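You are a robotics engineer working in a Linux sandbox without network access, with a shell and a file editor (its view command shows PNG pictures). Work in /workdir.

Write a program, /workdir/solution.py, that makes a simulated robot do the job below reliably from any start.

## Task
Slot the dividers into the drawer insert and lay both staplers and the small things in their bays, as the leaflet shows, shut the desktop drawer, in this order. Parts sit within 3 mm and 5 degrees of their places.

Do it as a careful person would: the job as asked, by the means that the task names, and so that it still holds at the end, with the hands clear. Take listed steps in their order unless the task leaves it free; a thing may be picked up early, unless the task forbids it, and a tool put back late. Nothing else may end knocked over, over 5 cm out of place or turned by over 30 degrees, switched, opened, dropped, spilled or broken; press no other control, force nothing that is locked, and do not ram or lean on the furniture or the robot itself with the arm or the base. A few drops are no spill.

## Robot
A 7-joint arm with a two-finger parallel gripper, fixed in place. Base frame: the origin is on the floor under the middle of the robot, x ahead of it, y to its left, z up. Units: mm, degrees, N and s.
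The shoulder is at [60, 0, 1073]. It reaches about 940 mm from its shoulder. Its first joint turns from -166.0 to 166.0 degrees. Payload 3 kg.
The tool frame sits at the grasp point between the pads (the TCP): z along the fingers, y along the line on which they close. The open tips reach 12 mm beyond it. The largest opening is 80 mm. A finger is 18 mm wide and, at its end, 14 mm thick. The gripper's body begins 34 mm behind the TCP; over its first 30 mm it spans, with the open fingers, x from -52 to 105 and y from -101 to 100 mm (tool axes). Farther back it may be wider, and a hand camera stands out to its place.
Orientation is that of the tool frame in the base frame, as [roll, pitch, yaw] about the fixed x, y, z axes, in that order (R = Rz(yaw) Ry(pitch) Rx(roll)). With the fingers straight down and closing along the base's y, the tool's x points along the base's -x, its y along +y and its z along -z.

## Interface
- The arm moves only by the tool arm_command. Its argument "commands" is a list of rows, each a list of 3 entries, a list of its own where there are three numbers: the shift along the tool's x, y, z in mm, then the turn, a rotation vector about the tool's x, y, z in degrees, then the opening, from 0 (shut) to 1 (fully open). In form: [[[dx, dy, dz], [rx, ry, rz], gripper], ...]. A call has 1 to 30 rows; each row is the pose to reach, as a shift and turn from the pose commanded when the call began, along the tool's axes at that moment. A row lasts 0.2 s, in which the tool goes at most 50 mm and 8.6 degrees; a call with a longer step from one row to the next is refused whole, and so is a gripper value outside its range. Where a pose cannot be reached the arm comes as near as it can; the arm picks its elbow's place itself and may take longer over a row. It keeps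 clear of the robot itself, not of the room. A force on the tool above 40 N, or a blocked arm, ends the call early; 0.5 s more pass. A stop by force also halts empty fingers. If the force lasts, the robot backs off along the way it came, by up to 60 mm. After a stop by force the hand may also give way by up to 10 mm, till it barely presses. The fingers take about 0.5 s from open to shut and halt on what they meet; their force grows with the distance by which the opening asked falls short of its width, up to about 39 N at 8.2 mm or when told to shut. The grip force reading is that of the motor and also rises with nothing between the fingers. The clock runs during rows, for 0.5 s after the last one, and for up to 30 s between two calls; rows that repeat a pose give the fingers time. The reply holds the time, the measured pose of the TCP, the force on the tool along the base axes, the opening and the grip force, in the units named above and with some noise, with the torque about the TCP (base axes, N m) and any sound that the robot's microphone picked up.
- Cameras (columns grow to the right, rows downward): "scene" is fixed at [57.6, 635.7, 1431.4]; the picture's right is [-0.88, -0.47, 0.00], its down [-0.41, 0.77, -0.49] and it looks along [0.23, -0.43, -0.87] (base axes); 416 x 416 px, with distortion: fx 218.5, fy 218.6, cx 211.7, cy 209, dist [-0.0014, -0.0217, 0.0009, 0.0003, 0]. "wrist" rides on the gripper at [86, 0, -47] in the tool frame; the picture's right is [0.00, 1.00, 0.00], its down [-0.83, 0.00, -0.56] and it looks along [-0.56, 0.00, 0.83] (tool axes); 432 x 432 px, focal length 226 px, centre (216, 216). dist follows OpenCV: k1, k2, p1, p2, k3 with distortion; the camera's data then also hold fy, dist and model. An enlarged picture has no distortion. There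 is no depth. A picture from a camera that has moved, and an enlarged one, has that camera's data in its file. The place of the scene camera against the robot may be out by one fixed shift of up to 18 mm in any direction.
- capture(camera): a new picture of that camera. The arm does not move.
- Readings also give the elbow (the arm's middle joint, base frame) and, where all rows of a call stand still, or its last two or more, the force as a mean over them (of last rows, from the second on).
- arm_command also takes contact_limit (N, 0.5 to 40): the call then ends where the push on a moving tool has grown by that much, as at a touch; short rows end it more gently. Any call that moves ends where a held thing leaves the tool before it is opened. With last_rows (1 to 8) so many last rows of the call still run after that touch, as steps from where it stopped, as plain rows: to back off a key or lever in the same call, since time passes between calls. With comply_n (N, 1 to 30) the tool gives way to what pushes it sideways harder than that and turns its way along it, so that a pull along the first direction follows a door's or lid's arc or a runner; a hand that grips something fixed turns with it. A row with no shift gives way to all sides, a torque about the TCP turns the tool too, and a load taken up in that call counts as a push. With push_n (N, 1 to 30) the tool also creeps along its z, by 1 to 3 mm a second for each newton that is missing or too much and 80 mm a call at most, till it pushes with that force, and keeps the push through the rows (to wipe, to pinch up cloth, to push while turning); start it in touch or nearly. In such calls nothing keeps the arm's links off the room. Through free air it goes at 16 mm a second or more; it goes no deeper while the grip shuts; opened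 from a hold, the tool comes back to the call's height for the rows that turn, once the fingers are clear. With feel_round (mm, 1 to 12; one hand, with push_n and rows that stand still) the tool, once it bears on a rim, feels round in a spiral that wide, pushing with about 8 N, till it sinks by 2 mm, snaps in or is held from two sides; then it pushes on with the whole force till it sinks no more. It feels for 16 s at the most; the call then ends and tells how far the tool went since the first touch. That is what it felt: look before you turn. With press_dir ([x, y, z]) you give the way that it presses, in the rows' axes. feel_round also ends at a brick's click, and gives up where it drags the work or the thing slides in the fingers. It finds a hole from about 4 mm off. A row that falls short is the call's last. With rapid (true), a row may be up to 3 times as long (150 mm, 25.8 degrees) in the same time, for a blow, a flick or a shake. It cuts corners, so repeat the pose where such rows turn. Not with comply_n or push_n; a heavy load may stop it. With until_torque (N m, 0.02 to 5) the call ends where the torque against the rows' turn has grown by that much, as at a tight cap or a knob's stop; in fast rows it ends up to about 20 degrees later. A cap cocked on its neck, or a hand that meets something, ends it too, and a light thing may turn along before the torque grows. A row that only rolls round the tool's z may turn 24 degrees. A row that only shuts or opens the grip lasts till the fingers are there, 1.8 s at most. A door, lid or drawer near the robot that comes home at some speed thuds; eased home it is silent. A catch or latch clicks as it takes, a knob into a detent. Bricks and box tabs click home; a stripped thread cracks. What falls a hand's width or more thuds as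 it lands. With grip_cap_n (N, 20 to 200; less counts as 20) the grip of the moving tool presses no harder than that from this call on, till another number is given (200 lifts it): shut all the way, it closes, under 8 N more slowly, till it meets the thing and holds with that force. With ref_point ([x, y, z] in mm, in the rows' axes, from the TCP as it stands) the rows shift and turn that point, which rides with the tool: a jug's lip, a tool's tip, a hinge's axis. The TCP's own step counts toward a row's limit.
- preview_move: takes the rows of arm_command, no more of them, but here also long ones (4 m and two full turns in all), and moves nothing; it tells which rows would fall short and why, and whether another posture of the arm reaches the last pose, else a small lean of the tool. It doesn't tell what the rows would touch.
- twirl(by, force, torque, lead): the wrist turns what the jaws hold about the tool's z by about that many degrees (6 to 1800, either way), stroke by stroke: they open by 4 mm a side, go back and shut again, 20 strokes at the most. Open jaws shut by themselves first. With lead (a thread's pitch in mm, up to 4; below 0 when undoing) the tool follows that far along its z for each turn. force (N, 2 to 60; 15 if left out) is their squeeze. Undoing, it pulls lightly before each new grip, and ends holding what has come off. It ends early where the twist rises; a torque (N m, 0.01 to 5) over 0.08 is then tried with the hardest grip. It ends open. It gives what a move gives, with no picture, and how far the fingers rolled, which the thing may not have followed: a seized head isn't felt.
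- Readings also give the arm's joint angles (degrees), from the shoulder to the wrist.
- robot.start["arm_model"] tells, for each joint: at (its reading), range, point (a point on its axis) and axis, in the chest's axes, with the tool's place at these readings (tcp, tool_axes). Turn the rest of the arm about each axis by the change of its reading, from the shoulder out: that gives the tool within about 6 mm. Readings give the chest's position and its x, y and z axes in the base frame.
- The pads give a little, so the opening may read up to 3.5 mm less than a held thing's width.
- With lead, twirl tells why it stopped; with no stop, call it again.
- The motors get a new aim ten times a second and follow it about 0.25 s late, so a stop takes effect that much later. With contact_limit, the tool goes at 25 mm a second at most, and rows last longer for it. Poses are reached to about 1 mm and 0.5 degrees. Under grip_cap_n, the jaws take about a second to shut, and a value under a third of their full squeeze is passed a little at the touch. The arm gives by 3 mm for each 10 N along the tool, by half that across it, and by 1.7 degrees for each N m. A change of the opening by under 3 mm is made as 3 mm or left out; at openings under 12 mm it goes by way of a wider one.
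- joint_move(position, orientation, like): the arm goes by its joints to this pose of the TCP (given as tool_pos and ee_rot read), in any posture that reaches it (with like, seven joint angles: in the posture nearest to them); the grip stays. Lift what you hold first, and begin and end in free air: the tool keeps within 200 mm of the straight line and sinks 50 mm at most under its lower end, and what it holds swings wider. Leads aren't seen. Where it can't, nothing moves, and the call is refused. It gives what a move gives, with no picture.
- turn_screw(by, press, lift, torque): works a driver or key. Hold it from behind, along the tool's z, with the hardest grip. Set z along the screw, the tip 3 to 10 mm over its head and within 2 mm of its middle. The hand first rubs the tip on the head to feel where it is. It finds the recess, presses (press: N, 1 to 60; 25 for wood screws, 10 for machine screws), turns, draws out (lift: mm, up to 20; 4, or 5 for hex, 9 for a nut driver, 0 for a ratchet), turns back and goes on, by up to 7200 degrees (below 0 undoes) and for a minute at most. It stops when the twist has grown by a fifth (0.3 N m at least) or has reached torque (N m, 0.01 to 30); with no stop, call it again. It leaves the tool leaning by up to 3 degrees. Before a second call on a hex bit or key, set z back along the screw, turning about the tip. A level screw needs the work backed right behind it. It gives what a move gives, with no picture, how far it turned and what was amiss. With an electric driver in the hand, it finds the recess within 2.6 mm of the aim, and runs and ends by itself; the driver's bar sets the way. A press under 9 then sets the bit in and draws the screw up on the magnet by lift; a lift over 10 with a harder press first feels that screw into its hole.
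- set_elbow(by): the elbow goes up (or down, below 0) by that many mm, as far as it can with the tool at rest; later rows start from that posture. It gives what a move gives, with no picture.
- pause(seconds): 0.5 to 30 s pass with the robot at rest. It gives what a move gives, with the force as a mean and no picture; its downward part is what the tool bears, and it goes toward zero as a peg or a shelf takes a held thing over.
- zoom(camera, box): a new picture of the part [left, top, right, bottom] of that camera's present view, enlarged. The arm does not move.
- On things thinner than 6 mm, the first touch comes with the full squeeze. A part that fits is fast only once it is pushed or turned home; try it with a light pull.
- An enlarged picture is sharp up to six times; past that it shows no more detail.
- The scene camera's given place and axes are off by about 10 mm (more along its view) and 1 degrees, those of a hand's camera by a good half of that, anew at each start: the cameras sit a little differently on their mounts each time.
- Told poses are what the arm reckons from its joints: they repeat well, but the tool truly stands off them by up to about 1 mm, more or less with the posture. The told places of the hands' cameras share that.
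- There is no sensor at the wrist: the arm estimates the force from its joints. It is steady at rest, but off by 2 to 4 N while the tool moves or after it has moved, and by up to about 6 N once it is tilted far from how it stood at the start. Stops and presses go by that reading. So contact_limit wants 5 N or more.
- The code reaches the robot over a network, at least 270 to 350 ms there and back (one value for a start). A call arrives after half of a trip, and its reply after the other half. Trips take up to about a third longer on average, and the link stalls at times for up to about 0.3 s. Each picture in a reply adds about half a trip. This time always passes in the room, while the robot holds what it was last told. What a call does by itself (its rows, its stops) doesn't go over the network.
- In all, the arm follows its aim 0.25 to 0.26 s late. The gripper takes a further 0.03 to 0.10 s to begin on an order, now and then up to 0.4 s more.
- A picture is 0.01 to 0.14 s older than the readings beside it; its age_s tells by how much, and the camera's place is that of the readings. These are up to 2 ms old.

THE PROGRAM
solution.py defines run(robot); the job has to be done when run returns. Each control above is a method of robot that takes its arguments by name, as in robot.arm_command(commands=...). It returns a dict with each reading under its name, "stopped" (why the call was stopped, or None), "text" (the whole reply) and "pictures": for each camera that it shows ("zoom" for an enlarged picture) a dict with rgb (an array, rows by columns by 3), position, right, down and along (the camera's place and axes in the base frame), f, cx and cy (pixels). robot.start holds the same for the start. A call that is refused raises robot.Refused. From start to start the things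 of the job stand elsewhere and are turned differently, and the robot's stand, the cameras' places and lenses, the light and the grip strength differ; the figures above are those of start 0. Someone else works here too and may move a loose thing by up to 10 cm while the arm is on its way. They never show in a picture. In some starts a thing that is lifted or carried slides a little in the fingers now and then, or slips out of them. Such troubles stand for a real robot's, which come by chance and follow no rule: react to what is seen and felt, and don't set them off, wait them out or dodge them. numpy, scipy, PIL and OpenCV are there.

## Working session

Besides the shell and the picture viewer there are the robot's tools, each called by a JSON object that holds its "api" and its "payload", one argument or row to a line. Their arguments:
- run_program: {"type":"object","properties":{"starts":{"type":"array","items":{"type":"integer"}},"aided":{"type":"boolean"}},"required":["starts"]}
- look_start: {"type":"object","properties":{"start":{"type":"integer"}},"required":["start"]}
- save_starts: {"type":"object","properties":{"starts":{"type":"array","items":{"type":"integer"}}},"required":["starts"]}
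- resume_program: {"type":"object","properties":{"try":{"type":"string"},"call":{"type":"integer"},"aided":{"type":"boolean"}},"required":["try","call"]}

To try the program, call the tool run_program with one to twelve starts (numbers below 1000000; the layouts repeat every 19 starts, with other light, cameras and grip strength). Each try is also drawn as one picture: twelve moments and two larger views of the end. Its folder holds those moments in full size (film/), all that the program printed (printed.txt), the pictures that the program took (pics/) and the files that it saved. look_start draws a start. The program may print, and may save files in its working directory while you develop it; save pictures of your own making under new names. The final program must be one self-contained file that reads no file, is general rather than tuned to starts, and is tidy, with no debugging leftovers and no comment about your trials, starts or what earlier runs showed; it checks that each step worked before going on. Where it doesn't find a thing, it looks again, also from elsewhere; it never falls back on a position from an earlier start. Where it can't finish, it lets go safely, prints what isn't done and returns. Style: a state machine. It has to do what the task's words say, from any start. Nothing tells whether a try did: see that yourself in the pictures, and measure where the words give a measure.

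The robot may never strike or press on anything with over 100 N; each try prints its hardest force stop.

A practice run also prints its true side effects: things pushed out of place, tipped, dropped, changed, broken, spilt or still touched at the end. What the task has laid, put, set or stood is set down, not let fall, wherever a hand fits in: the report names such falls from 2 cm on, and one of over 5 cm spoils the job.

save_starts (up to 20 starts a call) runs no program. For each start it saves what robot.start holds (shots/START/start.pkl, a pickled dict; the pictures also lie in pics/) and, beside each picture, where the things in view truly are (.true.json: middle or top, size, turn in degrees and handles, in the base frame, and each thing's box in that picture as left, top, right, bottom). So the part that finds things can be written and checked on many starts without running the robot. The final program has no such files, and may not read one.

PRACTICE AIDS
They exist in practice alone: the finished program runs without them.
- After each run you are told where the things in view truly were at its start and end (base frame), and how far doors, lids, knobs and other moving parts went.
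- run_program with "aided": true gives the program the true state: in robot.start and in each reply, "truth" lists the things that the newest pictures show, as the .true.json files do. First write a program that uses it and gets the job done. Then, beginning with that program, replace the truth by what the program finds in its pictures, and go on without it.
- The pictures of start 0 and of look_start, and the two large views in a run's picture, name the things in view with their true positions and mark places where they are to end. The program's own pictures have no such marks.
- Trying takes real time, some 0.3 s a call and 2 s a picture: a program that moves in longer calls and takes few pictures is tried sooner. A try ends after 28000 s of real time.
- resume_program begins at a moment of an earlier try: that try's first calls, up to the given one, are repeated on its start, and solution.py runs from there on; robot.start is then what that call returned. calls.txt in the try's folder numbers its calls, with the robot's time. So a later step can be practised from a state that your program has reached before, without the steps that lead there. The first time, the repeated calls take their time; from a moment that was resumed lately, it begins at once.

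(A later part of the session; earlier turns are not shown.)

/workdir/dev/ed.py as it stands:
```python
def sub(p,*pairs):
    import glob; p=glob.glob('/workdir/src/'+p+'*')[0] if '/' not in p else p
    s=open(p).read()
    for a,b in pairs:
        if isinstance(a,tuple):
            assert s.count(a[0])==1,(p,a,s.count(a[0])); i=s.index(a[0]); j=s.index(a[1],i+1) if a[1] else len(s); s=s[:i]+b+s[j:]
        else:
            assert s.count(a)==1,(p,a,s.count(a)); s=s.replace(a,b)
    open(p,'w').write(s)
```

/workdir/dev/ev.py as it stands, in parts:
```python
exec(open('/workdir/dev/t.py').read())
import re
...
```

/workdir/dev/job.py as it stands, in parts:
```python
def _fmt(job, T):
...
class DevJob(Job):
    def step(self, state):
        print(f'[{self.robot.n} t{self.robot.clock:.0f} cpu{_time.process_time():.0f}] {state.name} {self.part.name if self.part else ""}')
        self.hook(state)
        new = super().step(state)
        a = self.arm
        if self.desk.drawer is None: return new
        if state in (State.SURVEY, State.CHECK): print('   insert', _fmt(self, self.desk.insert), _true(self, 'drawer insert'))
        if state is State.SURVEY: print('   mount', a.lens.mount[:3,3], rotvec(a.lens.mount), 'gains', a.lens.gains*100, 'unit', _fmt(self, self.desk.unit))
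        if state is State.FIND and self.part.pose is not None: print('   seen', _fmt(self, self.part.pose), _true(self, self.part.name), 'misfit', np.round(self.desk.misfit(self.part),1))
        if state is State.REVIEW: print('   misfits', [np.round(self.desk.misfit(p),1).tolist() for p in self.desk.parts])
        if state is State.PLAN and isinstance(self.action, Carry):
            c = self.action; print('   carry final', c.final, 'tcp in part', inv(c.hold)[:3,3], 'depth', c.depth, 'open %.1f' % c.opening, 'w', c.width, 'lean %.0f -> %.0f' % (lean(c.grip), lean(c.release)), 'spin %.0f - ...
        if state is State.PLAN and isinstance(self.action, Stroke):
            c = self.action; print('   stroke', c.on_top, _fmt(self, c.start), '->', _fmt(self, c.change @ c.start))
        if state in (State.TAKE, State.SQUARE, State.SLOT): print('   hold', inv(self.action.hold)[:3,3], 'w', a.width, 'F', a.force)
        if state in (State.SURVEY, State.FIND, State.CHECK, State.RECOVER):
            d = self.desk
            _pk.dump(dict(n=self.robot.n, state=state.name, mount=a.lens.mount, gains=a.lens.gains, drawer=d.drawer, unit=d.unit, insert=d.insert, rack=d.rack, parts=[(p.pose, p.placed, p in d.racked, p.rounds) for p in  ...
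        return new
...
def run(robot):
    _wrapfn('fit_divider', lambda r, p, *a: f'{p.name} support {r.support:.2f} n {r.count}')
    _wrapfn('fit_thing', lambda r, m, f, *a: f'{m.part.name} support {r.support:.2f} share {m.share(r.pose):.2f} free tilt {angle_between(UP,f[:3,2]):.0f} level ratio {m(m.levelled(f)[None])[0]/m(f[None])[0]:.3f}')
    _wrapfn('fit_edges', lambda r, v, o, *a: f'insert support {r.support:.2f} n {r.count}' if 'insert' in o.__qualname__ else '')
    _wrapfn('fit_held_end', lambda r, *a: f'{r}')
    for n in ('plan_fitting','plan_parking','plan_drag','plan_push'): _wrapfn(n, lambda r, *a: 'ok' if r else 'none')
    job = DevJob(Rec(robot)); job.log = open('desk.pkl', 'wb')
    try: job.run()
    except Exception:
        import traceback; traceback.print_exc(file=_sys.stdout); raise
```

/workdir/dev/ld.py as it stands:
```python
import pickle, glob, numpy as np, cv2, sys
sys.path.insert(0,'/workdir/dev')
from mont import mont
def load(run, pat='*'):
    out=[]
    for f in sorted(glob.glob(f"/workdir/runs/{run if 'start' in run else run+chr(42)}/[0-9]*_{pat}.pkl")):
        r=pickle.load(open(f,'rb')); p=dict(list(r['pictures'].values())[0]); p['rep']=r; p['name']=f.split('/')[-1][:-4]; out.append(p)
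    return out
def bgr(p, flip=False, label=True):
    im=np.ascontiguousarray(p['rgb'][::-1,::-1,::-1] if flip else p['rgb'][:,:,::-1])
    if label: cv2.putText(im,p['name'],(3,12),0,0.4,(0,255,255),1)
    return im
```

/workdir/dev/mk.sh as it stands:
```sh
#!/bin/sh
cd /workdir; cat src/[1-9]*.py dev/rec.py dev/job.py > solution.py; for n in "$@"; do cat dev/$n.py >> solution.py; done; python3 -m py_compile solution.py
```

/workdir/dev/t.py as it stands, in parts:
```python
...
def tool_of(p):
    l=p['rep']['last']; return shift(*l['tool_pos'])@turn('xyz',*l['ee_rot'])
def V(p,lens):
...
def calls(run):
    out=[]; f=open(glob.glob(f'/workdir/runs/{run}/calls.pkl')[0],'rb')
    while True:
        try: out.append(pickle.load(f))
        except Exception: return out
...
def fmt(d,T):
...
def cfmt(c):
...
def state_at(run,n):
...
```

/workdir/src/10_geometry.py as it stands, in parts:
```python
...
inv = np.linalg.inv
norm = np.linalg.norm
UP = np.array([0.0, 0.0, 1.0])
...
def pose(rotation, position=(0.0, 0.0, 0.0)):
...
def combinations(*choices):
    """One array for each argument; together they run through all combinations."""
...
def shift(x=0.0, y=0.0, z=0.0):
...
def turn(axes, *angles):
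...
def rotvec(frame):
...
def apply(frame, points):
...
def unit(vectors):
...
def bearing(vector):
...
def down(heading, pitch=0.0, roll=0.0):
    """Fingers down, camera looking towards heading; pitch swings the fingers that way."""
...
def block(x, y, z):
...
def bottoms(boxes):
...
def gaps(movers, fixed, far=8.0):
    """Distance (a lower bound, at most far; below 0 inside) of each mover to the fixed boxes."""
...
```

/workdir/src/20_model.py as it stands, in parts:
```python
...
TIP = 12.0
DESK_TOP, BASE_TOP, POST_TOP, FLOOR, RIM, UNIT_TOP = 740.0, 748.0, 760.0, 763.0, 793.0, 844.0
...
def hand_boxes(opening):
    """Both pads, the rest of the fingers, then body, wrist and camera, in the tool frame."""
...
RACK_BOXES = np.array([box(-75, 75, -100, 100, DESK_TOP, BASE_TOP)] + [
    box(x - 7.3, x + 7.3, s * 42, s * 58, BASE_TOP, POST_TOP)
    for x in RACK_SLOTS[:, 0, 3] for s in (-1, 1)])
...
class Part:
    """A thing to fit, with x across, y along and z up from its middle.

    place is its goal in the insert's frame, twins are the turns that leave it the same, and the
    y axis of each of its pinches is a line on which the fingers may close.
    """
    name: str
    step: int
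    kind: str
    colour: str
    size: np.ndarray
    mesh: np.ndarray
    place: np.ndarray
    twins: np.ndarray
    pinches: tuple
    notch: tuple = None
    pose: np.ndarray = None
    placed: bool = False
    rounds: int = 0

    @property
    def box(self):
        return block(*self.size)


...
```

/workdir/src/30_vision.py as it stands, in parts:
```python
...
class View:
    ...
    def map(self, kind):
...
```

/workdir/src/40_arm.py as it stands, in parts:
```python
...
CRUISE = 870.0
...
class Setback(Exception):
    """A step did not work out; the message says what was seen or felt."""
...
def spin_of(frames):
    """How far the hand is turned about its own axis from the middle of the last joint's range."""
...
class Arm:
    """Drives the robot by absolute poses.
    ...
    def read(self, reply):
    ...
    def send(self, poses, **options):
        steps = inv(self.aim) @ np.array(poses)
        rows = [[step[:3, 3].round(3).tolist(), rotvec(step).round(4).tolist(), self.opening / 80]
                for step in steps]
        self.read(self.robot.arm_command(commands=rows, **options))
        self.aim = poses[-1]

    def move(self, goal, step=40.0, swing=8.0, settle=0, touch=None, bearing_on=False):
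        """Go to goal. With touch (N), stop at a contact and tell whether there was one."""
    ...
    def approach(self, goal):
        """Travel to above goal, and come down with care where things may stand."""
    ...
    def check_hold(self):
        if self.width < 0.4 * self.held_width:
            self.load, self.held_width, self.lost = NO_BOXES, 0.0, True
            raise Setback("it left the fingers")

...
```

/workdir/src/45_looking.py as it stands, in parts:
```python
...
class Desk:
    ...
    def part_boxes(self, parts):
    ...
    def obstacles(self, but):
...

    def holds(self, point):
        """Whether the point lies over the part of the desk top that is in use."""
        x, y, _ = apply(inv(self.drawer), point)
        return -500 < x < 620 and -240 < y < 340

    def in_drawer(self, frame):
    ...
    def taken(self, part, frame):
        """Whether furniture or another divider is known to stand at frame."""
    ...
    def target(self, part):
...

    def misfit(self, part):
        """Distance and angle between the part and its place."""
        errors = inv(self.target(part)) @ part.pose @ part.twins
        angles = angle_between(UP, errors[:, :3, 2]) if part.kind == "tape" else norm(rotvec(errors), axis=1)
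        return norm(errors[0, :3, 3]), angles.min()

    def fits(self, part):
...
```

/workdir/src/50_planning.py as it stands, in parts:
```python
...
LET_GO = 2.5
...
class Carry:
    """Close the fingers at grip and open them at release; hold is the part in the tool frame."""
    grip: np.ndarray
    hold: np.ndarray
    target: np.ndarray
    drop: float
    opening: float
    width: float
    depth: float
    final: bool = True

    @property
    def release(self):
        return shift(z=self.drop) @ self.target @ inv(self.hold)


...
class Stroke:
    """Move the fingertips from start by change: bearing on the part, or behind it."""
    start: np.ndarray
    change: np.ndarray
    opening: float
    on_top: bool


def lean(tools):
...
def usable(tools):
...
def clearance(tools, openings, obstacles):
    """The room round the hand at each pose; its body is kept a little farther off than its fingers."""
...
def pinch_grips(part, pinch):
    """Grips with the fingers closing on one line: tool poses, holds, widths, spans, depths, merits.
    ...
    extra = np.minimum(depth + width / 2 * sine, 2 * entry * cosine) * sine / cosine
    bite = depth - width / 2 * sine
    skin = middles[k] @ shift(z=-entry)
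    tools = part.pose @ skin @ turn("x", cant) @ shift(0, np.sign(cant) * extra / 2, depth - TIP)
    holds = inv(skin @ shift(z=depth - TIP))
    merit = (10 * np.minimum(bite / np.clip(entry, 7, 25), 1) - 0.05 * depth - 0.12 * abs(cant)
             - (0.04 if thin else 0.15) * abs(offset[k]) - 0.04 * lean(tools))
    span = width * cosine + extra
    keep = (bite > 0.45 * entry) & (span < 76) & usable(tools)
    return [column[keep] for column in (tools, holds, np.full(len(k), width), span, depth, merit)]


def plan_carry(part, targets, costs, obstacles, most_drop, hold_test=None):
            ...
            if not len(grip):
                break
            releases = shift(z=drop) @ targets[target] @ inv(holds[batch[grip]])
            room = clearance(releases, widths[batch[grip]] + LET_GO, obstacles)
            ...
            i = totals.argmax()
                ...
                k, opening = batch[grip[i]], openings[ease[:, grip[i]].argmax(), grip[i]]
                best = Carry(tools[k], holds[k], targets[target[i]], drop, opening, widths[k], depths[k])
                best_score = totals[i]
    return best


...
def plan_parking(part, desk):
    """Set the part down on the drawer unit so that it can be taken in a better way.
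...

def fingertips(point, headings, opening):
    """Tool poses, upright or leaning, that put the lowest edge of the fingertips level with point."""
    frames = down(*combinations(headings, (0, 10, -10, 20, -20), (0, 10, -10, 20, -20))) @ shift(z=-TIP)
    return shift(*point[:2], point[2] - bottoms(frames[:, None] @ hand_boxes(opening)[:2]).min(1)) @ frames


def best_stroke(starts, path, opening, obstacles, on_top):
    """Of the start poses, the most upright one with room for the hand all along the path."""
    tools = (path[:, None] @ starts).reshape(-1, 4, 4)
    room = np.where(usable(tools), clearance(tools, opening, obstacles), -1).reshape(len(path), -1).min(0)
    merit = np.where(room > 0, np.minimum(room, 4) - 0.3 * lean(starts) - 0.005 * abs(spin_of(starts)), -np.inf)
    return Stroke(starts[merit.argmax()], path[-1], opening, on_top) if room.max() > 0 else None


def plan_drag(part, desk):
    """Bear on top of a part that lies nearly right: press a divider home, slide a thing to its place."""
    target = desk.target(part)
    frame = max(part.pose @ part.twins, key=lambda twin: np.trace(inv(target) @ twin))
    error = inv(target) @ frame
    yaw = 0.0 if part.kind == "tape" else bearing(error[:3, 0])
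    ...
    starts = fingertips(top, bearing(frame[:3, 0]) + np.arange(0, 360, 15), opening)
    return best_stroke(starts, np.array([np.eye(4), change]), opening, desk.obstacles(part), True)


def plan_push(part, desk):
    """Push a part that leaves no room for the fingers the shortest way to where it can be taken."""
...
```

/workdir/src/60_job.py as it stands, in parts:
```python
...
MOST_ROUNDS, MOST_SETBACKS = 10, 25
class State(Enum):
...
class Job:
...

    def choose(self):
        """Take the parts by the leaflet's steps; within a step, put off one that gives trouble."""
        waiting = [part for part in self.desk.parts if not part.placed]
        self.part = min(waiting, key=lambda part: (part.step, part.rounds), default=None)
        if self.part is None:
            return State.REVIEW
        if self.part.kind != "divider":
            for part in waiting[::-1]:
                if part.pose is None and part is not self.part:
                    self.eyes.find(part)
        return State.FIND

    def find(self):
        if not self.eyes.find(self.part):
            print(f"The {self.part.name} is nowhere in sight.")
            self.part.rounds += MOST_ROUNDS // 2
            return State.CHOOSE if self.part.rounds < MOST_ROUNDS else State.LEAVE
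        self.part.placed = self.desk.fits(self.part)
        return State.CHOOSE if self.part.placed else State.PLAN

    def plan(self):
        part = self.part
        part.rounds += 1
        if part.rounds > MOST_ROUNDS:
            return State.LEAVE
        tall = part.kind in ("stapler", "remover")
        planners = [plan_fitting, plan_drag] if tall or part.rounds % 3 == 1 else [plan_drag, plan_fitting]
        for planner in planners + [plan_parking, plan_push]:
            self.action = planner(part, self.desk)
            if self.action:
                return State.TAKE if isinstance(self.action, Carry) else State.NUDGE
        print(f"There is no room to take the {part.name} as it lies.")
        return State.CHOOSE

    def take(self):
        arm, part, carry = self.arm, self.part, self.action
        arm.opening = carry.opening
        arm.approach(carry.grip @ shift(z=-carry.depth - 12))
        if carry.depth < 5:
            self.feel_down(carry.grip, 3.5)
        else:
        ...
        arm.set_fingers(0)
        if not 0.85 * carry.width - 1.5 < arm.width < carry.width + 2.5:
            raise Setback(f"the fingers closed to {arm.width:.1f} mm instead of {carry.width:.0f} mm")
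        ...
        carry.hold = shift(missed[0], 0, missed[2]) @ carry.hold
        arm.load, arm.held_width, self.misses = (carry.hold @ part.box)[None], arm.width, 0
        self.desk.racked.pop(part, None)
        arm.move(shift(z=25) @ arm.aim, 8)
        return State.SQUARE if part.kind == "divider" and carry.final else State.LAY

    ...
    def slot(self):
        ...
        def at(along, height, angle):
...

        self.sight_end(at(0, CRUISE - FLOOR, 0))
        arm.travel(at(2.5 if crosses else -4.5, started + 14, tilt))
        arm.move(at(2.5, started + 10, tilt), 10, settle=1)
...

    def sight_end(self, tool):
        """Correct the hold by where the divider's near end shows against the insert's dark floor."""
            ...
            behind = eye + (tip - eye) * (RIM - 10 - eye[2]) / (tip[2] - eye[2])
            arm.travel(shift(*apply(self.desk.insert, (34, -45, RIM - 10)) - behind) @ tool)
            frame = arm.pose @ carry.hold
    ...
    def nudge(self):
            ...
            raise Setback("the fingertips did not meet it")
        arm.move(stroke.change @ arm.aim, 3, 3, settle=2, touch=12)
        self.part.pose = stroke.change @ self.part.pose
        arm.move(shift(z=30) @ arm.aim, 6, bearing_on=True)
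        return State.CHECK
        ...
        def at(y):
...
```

```bash
cd /workdir && cat > tmp/e.py <<'E'
exec(open('dev/ed.py').read())
sub('20',("""    rounds: int = 0

""","""    rounds: int = 0
    put_off: int = 0
    failed_grips: list = field(default_factory=list)

"""))
sub('45',('''    def misfit(self, part):''','''    def vacant(self, part):
        """Whether the part's place is clear of parts that do not belong there."""
        strays = self.part_boxes(other for other in self.parts if other is not part and not other.placed)
        return gaps(shift(z=15) @ self.target(part) @ block(*part.size + (0, 0, 30)), strays) > -2

    def misfit(self, part):'''),
('''    def holds(self, point):
        """Whether the point lies over the part of the desk top that is in use."""
        x, y, _ = apply(inv(self.drawer), point)
        return -500 < x < 620 and -240 < y < 340
''','''    def holds(self, points, margin=0):
        """Whether the points lie over the part of the desk top that is in use."""
        return (abs(apply(inv(self.drawer), points)[..., :2] - (60, 50)) < np.array([560, 290]) - margin).all(-1)
'''))
sub('50',
('''    opening: float
    width: float
    depth: float
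''','''    opening: float
    span: float
    width: float
    depth: float
'''),
('''    """Move the fingertips from start by change: bearing on the part, or behind it."""
    start: np.ndarray
    change: np.ndarray
''','''    """Move the fingertips from start by each change of the path: bearing on the part, or behind it."""
    start: np.ndarray
    path: np.ndarray
'''),
('''    keep = (bite > 0.45 * entry) & (span < 76) & usable(tools)
''','''    keep = (bite > 0.45 * entry) & (span < 76) & (extra < 18) & usable(tools)
    for failed in part.failed_grips:
        merit -= 6 * (norm(tools - failed, axis=1) @ (0, 0, 60, 1) < 20)
'''),
("drop, opening, widths[k], depths[k])","drop, opening, spans[k], widths[k], depths[k])"),
(('def fingertips(','def plan_drag'),'''def fingertips(point, headings, opening):
    """Tool poses, upright or leaning, that put the lowest edge of the fingertips level with point."""
    frames = down(*combinations(headings, (0, 10, -10, 22, -22, 38, -38), (0, 10, -10, 20, -20))) @ shift(z=-TIP)
    return shift(*point[:2], point[2] - bottoms(frames[:, None] @ hand_boxes(opening)[:2]).min(1)) @ frames


def best_stroke(starts, path, opening, obstacles, on_top):
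    """The most upright of the start poses with which the hand gets farthest along the path."""
    rooms, reach = np.full(len(starts), 4.0), 0
    for change in (np.eye(4), *path):
        room = np.where(usable(change @ starts), np.minimum(clearance(change @ starts, opening, obstacles), rooms), 0)
        if room.max() <= 0:
            break
        starts, rooms, reach = starts[room > 0], room[room > 0], reach + 1
    merit = rooms - 0.3 * lean(starts) - 0.005 * abs(spin_of(starts))
    return Stroke(starts[merit.argmax()], path[:reach - 1], opening, on_top) if reach > 1 else None


'''),
("np.array([np.eye(4), change]), opening","change[None], opening"),
(('def plan_push(',None),'''def footprint(part):
    """A level frame in the part's middle with x along its longest extent, and its half sizes in that frame."""
    spans = (part.pose @ part.box)[:3, :3]
    level = shift(*part.pose[:3, 3]) @ turn("z", bearing(spans[:, norm(spans[:2], axis=0).argmax()]))
    return level, abs(level[:3, :3].T @ spans).sum(1)


def way_out(part, desk, moves):
    """The shortest path, made of moves in the footprint's frame, to where the hand can straddle the part."""
    (level, half), obstacles = footprint(part), desk.obstacles(part)
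    body = inv(level) @ shift(z=2) @ part.pose @ block(*part.size - 2)
    along, heading = combinations((0, 0.6, -0.6) if part.kind == "divider" else (0,), (0, 180))
    grips = shift(along * half[0], 0, TIP) @ down(heading)
    least = min(gaps(level @ body, obstacles), 0) - 0.5
    chains, seen = [[level]], set()
    while chains and len(chains[0]) < 30:
        fresh = {(*(end[:2, 3] // 7), bearing(end[:3, 0]) // 7): chain + [end]
                 for chain in chains for end in chain[-1] @ moves}
        chains = [chain for key, chain in fresh.items() if key not in seen]
        seen.update(fresh)
        ends = np.array([chain[-1] for chain in chains]).reshape(-1, 4, 4)
        free = (gaps(ends @ body, obstacles) > least) & desk.holds(ends[:, :3, 3], 80)
        chains, tools = list(itertools.compress(chains, free)), (ends[free, None] @ grips).reshape(-1, 4, 4)
        room = np.where(usable(tools), clearance(tools, 2 * half[1] + 24, obstacles), 0)
        if room.max(initial=0) > 1:
            return np.array(chains[room.argmax() // len(grips)][1:]) @ inv(level)
    return None


def plan_shift(part, desk):
    """Move a part that leaves no room for the fingers the shortest way to where it can be taken.

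    It is pushed from behind, or slid under the fingertips; borne on near one end, it swings round the
    other. What lies on the rack is not borne on, as the rack would come along.
    """
    (level, half), obstacles = footprint(part), desk.obstacles(part)
    steps = shift((16, -16, 0, 0), (0, 0, 10, -10))
    options = []
    for step in steps:
        way = unit(step[:3, 3])
        options.append((-way * (half + 14) - 0.5 * UP, bearing(way) + np.array([0, 180]), step[None], False))
    if desk.rack is None or gaps(shift(z=-3) @ part.pose @ block(*part.size - 3), desk.rack @ RACK_BOXES) > 0:
        top = UP * min(part.size / 2 / np.maximum(abs(part.pose[2, :3]), 0.01))
        options.append((top, np.arange(0, 360, 30), steps, True))
        for end in (half[0], -half[0]) if half[2] < 3 else ():
            swings = shift(-end) @ turn("z", (7, -7)) @ shift(end)
            options.append((top + (0.82 * end, 0, 0), np.arange(0, 360, 30), np.concatenate([steps, swings]), True))
    best, least = None, np.inf
    for point, headings, moves, on_top in options:
        path = way_out(part, desk, moves)
        if path is not None:
            path = path if on_top else np.array([*path, path[0] @ path[-1]])
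            starts = fingertips(apply(level, point), bearing(level[:3, 0]) + headings, 0.0)
            stroke = best_stroke(starts, path, 0.0, obstacles, on_top)
            cost = 4 * len(path) - 3 * len(stroke.path) + 0.3 * len(moves) if stroke else np.inf
            best, least = (stroke, cost) if cost < least else (best, least)
    return best
'''))
sub('60',
(('    def choose(self):','    def take(self):'),'''    def choose(self):
        """Take the parts by the leaflet's steps, but put off one that cannot be had just now.

        The short divider bears on the others, and the things need their bays, so these never go early.
        """
        waiting = [part for part in self.desk.parts if not part.placed]
        if not waiting:
            self.part = None
            return State.REVIEW
        due = next(last for last in (3, 4, 6) if waiting[0].step <= last)
        ready = [part for part in waiting if part.step <= due and part.put_off < 3 and self.desk.vacant(part)]
        if not ready:
            return State.LEAVE
        self.part = min(ready, key=lambda part: (part.put_off, part.step))
        if self.part.kind != "divider":
            for part in waiting[::-1]:
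                if part.pose is None and part is not self.part:
                    self.eyes.find(part)
        return State.FIND

    def put_off(self, reason):
        print(f"The {self.part.name} {reason}.")
        self.part.put_off += 1
        return State.CHOOSE

    def find(self):
        if not self.eyes.find(self.part):
            return self.put_off("is nowhere in sight")
        self.part.placed = self.desk.fits(self.part)
        return State.CHOOSE if self.part.placed else State.PLAN

    def plan(self):
        part = self.part
        part.rounds += 1
        if part.rounds > MOST_ROUNDS:
            return self.put_off("does not get into its place")
        tall = part.kind in ("stapler", "remover")
        planners = [plan_fitting, plan_drag] if tall or part.rounds % 3 == 1 else [plan_drag, plan_fitting]
        for planner in planners + [plan_parking, plan_shift]:
            self.action = planner(part, self.desk)
            if self.action:
                return State.TAKE if isinstance(self.action, Carry) else State.NUDGE
        return self.put_off("leaves no room for the fingers")

'''),
('''        arm.opening = carry.opening
        arm.approach(carry.grip''','''        arm.opening = carry.opening
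        part.failed_grips.append(carry.grip)
        arm.approach(carry.grip'''),
("< arm.width < carry.width + 2.5:","< arm.width < max(carry.width, carry.span) + 2.5:"),
('''(carry.hold @ part.box)[None], arm.width, 0
        self.desk.racked.pop(part, None)
        arm.move(shift(z=25) @ arm.aim, 8)
''','''(carry.hold @ part.box)[None], carry.width, 0
        self.desk.racked.pop(part, None)
        arm.move(shift(z=25) @ arm.aim, 8, bearing_on=True)
        if arm.width > carry.width + 2.5:
            raise Setback("it hangs askew in the fingers")
        part.failed_grips.clear()
'''),
('''        self.sight_end(at(0, CRUISE - FLOOR, 0))
''','''        self.sight_end(at(0, CRUISE - FLOOR, 0), (34 if crosses else 80, -45, RIM - 10))
        drops = np.arange(20.0)
        room = clearance(at(0, drops, 0), carry.width + LET_GO, self.desk.obstacles(part))
        carry.drop = min(drops[room > 0], default=drops[-1])
'''),
("def sight_end(self, tool):","def sight_end(self, tool, backdrop):"),
("apply(self.desk.insert, (34, -45, RIM - 10))","apply(self.desk.insert, backdrop)"),
('''        arm.move(stroke.change @ arm.aim, 3, 3, settle=2, touch=12)
        self.part.pose = stroke.change @ self.part.pose
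''','''        start = arm.aim
        for change in stroke.path:
            if arm.move(change @ start, 4, 3, settle=2 * (len(stroke.path) == 1), touch=12):
                break
        self.part.pose = arm.aim @ inv(start) @ self.part.pose
'''))
sub('dev/job.py',("_fmt(self, c.change @ c.start)","_fmt(self, c.path[-1] @ c.start), len(c.path)"),("'plan_push'","'plan_shift'"))
E
python3 tmp/e.py; cat > tmp/a.py <<'E'
exec(open('/workdir/dev/t.py').read())
for r,n in (('021_start19',56),('021_start19',85),('020_start21',85),('020_start26',10**5)):
    lens,d=state_at(r,n)
    for p in d.parts:
        if p.pose is not None and not p.placed and p not in d.racked:
            t=time.time(); s=plan_shift(p,d)
            print(r,n,p.name,fmt(d,p.pose),'rack',fmt(d,d.rack))
            print('   ',s and (s.on_top,fmt(d,s.start),len(s.path),fmt(d,s.path[-1]@p.pose)),'%.1fs'%(time.time()-t))
            if s: print('   ',cfmt(plan_parking(replace(p,pose=s.path[-1]@p.pose),d)))
E
python3 tmp/a.py
```

```text
021_start19 56 first plain divider [-354.4  -18.5  746.9] yaw -14.1 tilt 73.6 rack [-272.5  -47.8    0. ] yaw -14.1 tilt 0.0
    (False, '[-331.8   78.   763.6] yaw -104.1 tilt 140.9', 5, '[-373.9  -96.1  746.9] yaw -14.1 tilt 73.6') 0.2s
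    tcp [ -6. -44.  -0.] depth 8.0 open 43.8 w 36.0 lean 1->0 spin 78->36 drop 4
021_start19 85 first plain divider [-361.8  -16.7  742.2] yaw 166.0 tilt 93.4 rack [-272.5  -47.3    0. ] yaw -14.1 tilt 0.0
    (True, '[-362.3  -18.8  758.5] yaw 166.0 tilt 170.0', 3, '[-390.9   -9.4  742.2] yaw 166.0 tilt 93.4') 0.2s
    tcp [-12.5  44.   -0. ] depth 1.5 open 52.0 w 36.0 lean 3->0 spin -98->43 drop 0
020_start21 85 first plain divider [ 23.8   8.7 765. ] yaw 112.9 tilt 90.0 rack [-279.5  -51.8    0. ] yaw -0.4 tilt 0.0
    (True, '[ 93.7  38.2 779. ] yaw 82.9 tilt 180.0', 4, '[ 30.4  -8.8 765. ] yaw 119.9 tilt 90.0') 0.5s
    None
020_start26 100000 first plain divider [ 30.8 -16.8 765. ] yaw -49.2 tilt 90.0 rack [-268.2  -68.6    0. ] yaw -0.8 tilt 0.0
    (True, '[-26.9 -61.5 783.8] yaw -109.2 tilt 155.9', 3, '[ 62.9  -4.  765. ] yaw -42.2 tilt 90.0') 0.2s
    tcp [-11.   0.  -0.] depth 3.0 open 52.0 w 36.0 lean 0->0 spin 107->52 drop 0
020_start26 100000 second plain divider [ -8.5  56.6 767.6] yaw -91.1 tilt 88.9 rack [-268.2  -68.6    0. ] yaw -0.8 tilt 0.0
    None 0.2s
```

```bash
cd /workdir && cat > tmp/a.py <<'E'
exec(open('/workdir/dev/t.py').read())
bs=best_stroke
def best_stroke(starts,path,*a):
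    s=bs(starts,path,*a); print('  opt',len(path),s and len(s.path),[fmt(d,c@p.pose)[:-10] for c in path]); return s
for r,n in (('020_start21',85),):
    lens,d=state_at(r,n)
    p=d.parts[0]; s=plan_shift(p,d)
    print([ (q.name,fmt(d,q.pose)) for q in d.parts[:4]])
    q=replace(p,pose=s.path[-1]@p.pose)
    for pinch in q.pinches:
        tools,holds,w,sp,dep,m=pinch_grips(q,pinch); print(len(tools))
        if len(tools): print(clearance(tools,sp+3,d.obstacles(q)).max())
E
python3 tmp/a.py
```

```text
  opt 6 1 ['[ 28.8  -1.4 765. ] yaw 119.9', '[ 35.  -10.8 765. ] yaw 126.9', '[ 29.   -2.8 765. ] yaw 126.9', '[ 36.3 -11.4 765. ] yaw 133.9', '[ 47.9  -0.3 765. ] yaw 133.9', '[ 56.2  -8.  765. ] yaw 140.9']
  opt 8 4 ['[ 27.7  -0.5 765. ] yaw 112.9', '[ 31.6  -9.7 765. ] yaw 112.9', '[ 35.5 -18.9 765. ] yaw 112.9', '[ 30.4  -8.8 765. ] yaw 119.9', '[ 24.2   0.6 765. ] yaw 126.9', '[ 16.9   9.2 765. ] yaw 133.9', '[ 23.8   2.  765. ] yaw 133.9', '[ 30.8  -5.2 765. ] yaw 133.9']
[('first plain divider', '[ 23.8   8.7 765. ] yaw 112.9 tilt 90.0'), ('second plain divider', '[-261.8  -51.7  766.2] yaw -0.4 tilt 0.1'), ('notched divider', '[-225.8  -51.7  766.5] yaw -0.4 tilt 0.0'), ('short divider', '[-297.8  -49.7  766.4] yaw -0.4 tilt 0.0')]
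4585
-16.771398008507376
34114
-7.694138459728535
```

```bash
cd /workdir && nproc && cat > tmp/e.py <<'E'
exec(open('dev/ed.py').read())
sub('50',
('''def way_out(part, desk, moves):
    """The shortest path, made of moves in the footprint's frame, to where the hand can straddle the part."""
''','''def way_out(part, desk, point, moves):
    """The shortest path to where the hand can straddle the part, with room above the point where it is touched.

    The point and the moves that make up the path are given in the footprint's frame.
    """
'''),
('''    body = inv(level) @ shift(z=2) @ part.pose @ block(*part.size - 2)
''','''    body = np.array([inv(level) @ shift(z=2) @ part.pose @ block(*part.size - 2),
                     shift(*point) @ box(-32, 32, -32, 32, 60, 200)])
'''),
("least = min(gaps(level @ body, obstacles), 0) - 0.5","least = np.minimum(gaps(level @ body, obstacles), 0) - (0.5, 4)"),
("(gaps(ends @ body, obstacles) > least) &","(gaps(ends[:, None] @ body, obstacles) > least).all(1) &"),
("way_out(part, desk, moves)","way_out(part, desk, point, moves)"))
E
python3 tmp/e.py; cat > tmp/ms.py <<'E'
import os; os.environ['OMP_NUM_THREADS']=os.environ['OPENBLAS_NUM_THREADS']='1'
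exec(open('/workdir/dev/t.py').read())
from multiprocessing import Pool
def case(i):
    g=np.random.default_rng(i); r=['021_start%d'%k for k in (19,22,23,24,25,27)][i%6]
    lens,d=state_at(r,30); k=g.integers(4); p=d.parts[k]
    for q in d.parts[:k]: q.pose=d.target(q); q.placed=True
    inside = sys.argv[1]=='in'
    for _ in range(3000):
        if inside: T=d.drawer@shift(g.uniform(-143,143),g.uniform(-93,93),FLOOR+2)@turn('yz',90,g.uniform(0,360))
        else: T=d.drawer@shift(g.uniform(-420,-150),g.uniform(-170,200),DESK_TOP+2)@turn('yz',90,g.uniform(0,360))
        if gaps(shift(z=.5)@T@p.box,d.obstacles(p))>0: break
    else: return None
    p.pose=T; out=f'{i} {r[4:]} {p.name[:7]} {fmt(d,T)[:-10]}'; t=time.time()
    for n in range(5):
        if plan_parking(p,d): return 'ok',n,out,time.time()-t
        s=plan_shift(p,d)
        if not s: break
        p.pose=s.path[-1 if s.on_top or len(s.path)<2 else -2]@p.pose; out+=f" {'drag' if s.on_top else 'push'}{len(s.path)}"
    return 'FAIL',n,out+' -> '+fmt(d,p.pose)[:-10]+(' rack '+fmt(d,d.rack)[:-9] if not inside else ''),time.time()-t
with Pool(4) as P: R=[r for r in P.map(case,range(int(sys.argv[2])),1) if r]
import collections; print(collections.Counter((r[0],r[1]) for r in R), max(r[3] for r in R))
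for r in R:
    if r[0]!='ok': print(r[2])
E
time python3 tmp/ms.py in 40; time python3 tmp/ms.py out 40
```

```text
2
Counter({('FAIL', 0): 15, ('ok', 2): 7, ('ok', 0): 7, ('ok', 1): 4, ('ok', 3): 3}) 53.288949728012085
0 start19 short d [-34.1 -13.1 765. ] yaw 176.0 -> [-34.1 -13.1 765. ] yaw 176.0
2 start23 short d [-113.3    6.8  765. ] yaw -1.1 -> [-113.3    6.8  765. ] yaw -1.1
3 start24 short d [ 39.2  19.1 765. ] yaw -177.9 -> [ 39.2  19.1 765. ] yaw -177.9
7 start22 short d [ 37.    2.6 765. ] yaw 178.9 -> [ 37.    2.6 765. ] yaw 178.9
10 start25 short d [-35.2  -2.7 765. ] yaw 172.4 -> [-35.2  -2.7 765. ] yaw 172.4
13 start22 short d [ 26.    9.8 765. ] yaw 3.5 -> [ 26.    9.8 765. ] yaw 3.5
15 start24 short d [-114.2   18.3  765. ] yaw -2.1 -> [-114.2   18.3  765. ] yaw -2.1
18 start19 short d [ 23.4   0.5 765. ] yaw 177.1 -> [ 23.4   0.5 765. ] yaw 177.1
20 start23 short d [-34.1  -4.9 765. ] yaw -2.8 -> [-34.1  -4.9 765. ] yaw -2.8
22 start25 short d [-28.5 -21.4 765. ] yaw -1.0 -> [-28.5 -21.4 765. ] yaw -1.0
26 start23 short d [-96.5  10.2 765. ] yaw 178.8 -> [-96.5  10.2 765. ] yaw 178.8
29 start27 short d [-113.7   11.3  765. ] yaw 176.6 -> [-113.7   11.3  765. ] yaw 176.6
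32 start23 short d [-101.2    3.6  765. ] yaw -6.4 -> [-101.2    3.6  765. ] yaw -6.4
33 start24 short d [113.1   9.4 765. ] yaw 5.8 -> [113.1   9.4 765. ] yaw 5.8
39 start24 short d [-41.5  -8.4 765. ] yaw 178.6 -> [-41.5  -8.4 765. ] yaw 178.6
Counter({('ok', 0): 21, ('ok', 1): 9, ('FAIL', 0): 5, ('ok', 2): 2, ('FAIL', 1): 1, ('FAIL', 2): 1, ('FAIL', 4): 1}) 19.73089098930359
4 start25 notched [-281.9  191.2  742. ] yaw 29.1 drag1 -> [-292.1  186.3  742. ] yaw 22.1 rack [-272.1   -8.     0. ] yaw -5.1
11 start27 first p [-380.1  173.4  742. ] yaw 25.4 -> [-380.1  173.4  742. ] yaw 25.4 rack [-279.3  -17.8    0. ] yaw 11.7
12 start19 notched [-388.9  161.6  742. ] yaw -51.1 -> [-388.9  161.6  742. ] yaw -51.1 rack [-272.6  -47.8    0. ] yaw -14.1
16 start25 notched [-233.3  184.7  742. ] yaw -5.4 drag1 drag1 -> [-255.3  189.5  742. ] yaw -19.4 rack [-272.1   -8.     0. ] yaw -5.1
23 start27 first p [-416.5  136.5  742. ] yaw 91.2 -> [-416.5  136.5  742. ] yaw 91.2 rack [-279.3  -17.8    0. ] yaw 11.7
24 start19 second  [-396.7  104.7  742. ] yaw -64.7 drag1 drag3 drag1 drag1 -> [-326.8   95.9  742. ] yaw -78.7 rack [-272.6  -47.8    0. ] yaw -14.1
27 start24 first p [-418.5  198.   742. ] yaw 145.1 -> [-418.5  198.   742. ] yaw 145.1 rack [-266.1  -34.2   -0. ] yaw -4.9
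35 start27 first p [-296.2  176.   742. ] yaw -19.1 -> [-296.2  176.   742. ] yaw -19.1 rack [-279.3  -17.8    0. ] yaw 11.7
real	3m13.592s
user	6m23.731s
sys	0m0.852s

real	1m6.709s
user	2m8.745s
sys	0m1.272s
```

```bash
cd /workdir && cat > dev/drop.py <<'E'

# ---- drop injection ----
import os as _os
_rng = np.random.default_rng(int.from_bytes(_os.urandom(4), 'little'))
_inj = dict(left=None, done=set(), kinds=('divider',), rows=26)
_send = Arm.send
def _send2(self, poses, **options):
    if self.held_width and _inj['left'] is not None:
        k = _inj['left']
        if k < len(poses):
            poses = list(poses[:k + 2]); _inj['left'] = None
            steps = inv(self.aim) @ np.array(poses)
            R = [[s[:3, 3].round(3).tolist(), rotvec(s).round(4).tolist(), min((self.width + 8) / 80, 1.0) if i >= k else 0.0] for i, s in enumerate(steps)]
            self.read(self.robot.arm_command(commands=R)); self.aim = poses[-1]
            print('  INJECTED drop at', _fmt(_inj['job'], self.pose))
            return _send(self, [self.aim] * 3)
        _inj['left'] -= len(poses)
    return _send(self, poses, **options)
Arm.send = _send2
def _hook(self, state):
    _inj['job'] = self
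    if state is State.TAKE and self.part.kind in _inj['kinds'] and self.part.name not in _inj['done']:
        _inj['done'].add(self.part.name); _inj['left'] = int(_rng.integers(2, _inj['rows']))
DevJob.hook = _hook
E
cat > dev/divonly.py <<'E'

_choose = DevJob.choose
def _choose2(self):
    if all(p.placed for p in self.desk.parts[:4]):
        print('All parts (dividers)'); return State.DONE
    return _choose(self)
DevJob.choose = _choose2
E
cat > tmp/a.py <<'E'
exec(open('/workdir/dev/t.py').read())
for path in sorted(glob.glob('/workdir/runs/0[12]*/calls.pkl')):
    r=path.split('/')[-2]
    try: log=open(path.replace('calls.pkl','log.txt')).read()
    except: continue
    if 'left the' not in log: continue
    C=calls(r); g=None
    for n,(nm,kw,rep) in enumerate(C):
        if nm!='arm_command': continue
        if kw['commands'][-1][2]==0 and rep['width']>2 and g is None: g=rep
        if 'left the tool' in rep['text'] and g: print(r,n,'dt %.1f'%(rep['clock']-g['clock']),'dxy %.0f dz %.0f'%(norm(np.subtract(rep['tool_pos'],g['tool_pos'])[:2]),rep['tool_pos'][2]-g['tool_pos'][2]),'w',g['width'])
        if kw['commands'][-1][2]>0: g=None
E
python3 tmp/a.py; dev/mk.sh drop divonly
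```

```text
014_start18 30 dt 10.3 dxy 179 dz 51 w 3.2
015_start18 8 dt 7.4 dxy 333 dz 99 w 3.5
019_start21 33 dt 2.0 dxy 0 dz 25 w 4.1
019_start21 57 dt 1.8 dxy 0 dz 26 w 4.1
019_start21 201 dt 1.7 dxy 1 dz 24 w 3.5
019_start21 258 dt 74.4 dxy 354 dz 82 w 3.5
019_start25 739 dt 4.0 dxy 1 dz 92 w 33.2
020_start21 73 dt 16.4 dxy 86 dz 113 w 4.1
020_start26 444 dt 44.7 dxy 94 dz 113 w 4.1
020_start26 840 dt 1.8 dxy 0 dz 24 w 4.1
021_start19 33 dt 3.8 dxy 1 dz 123 w 4.0
021_start24 155 dt 5.7 dxy 86 dz 125 w 3.6
021_start25 152 dt 1.5 dxy 0 dz 20 w 3.8
```

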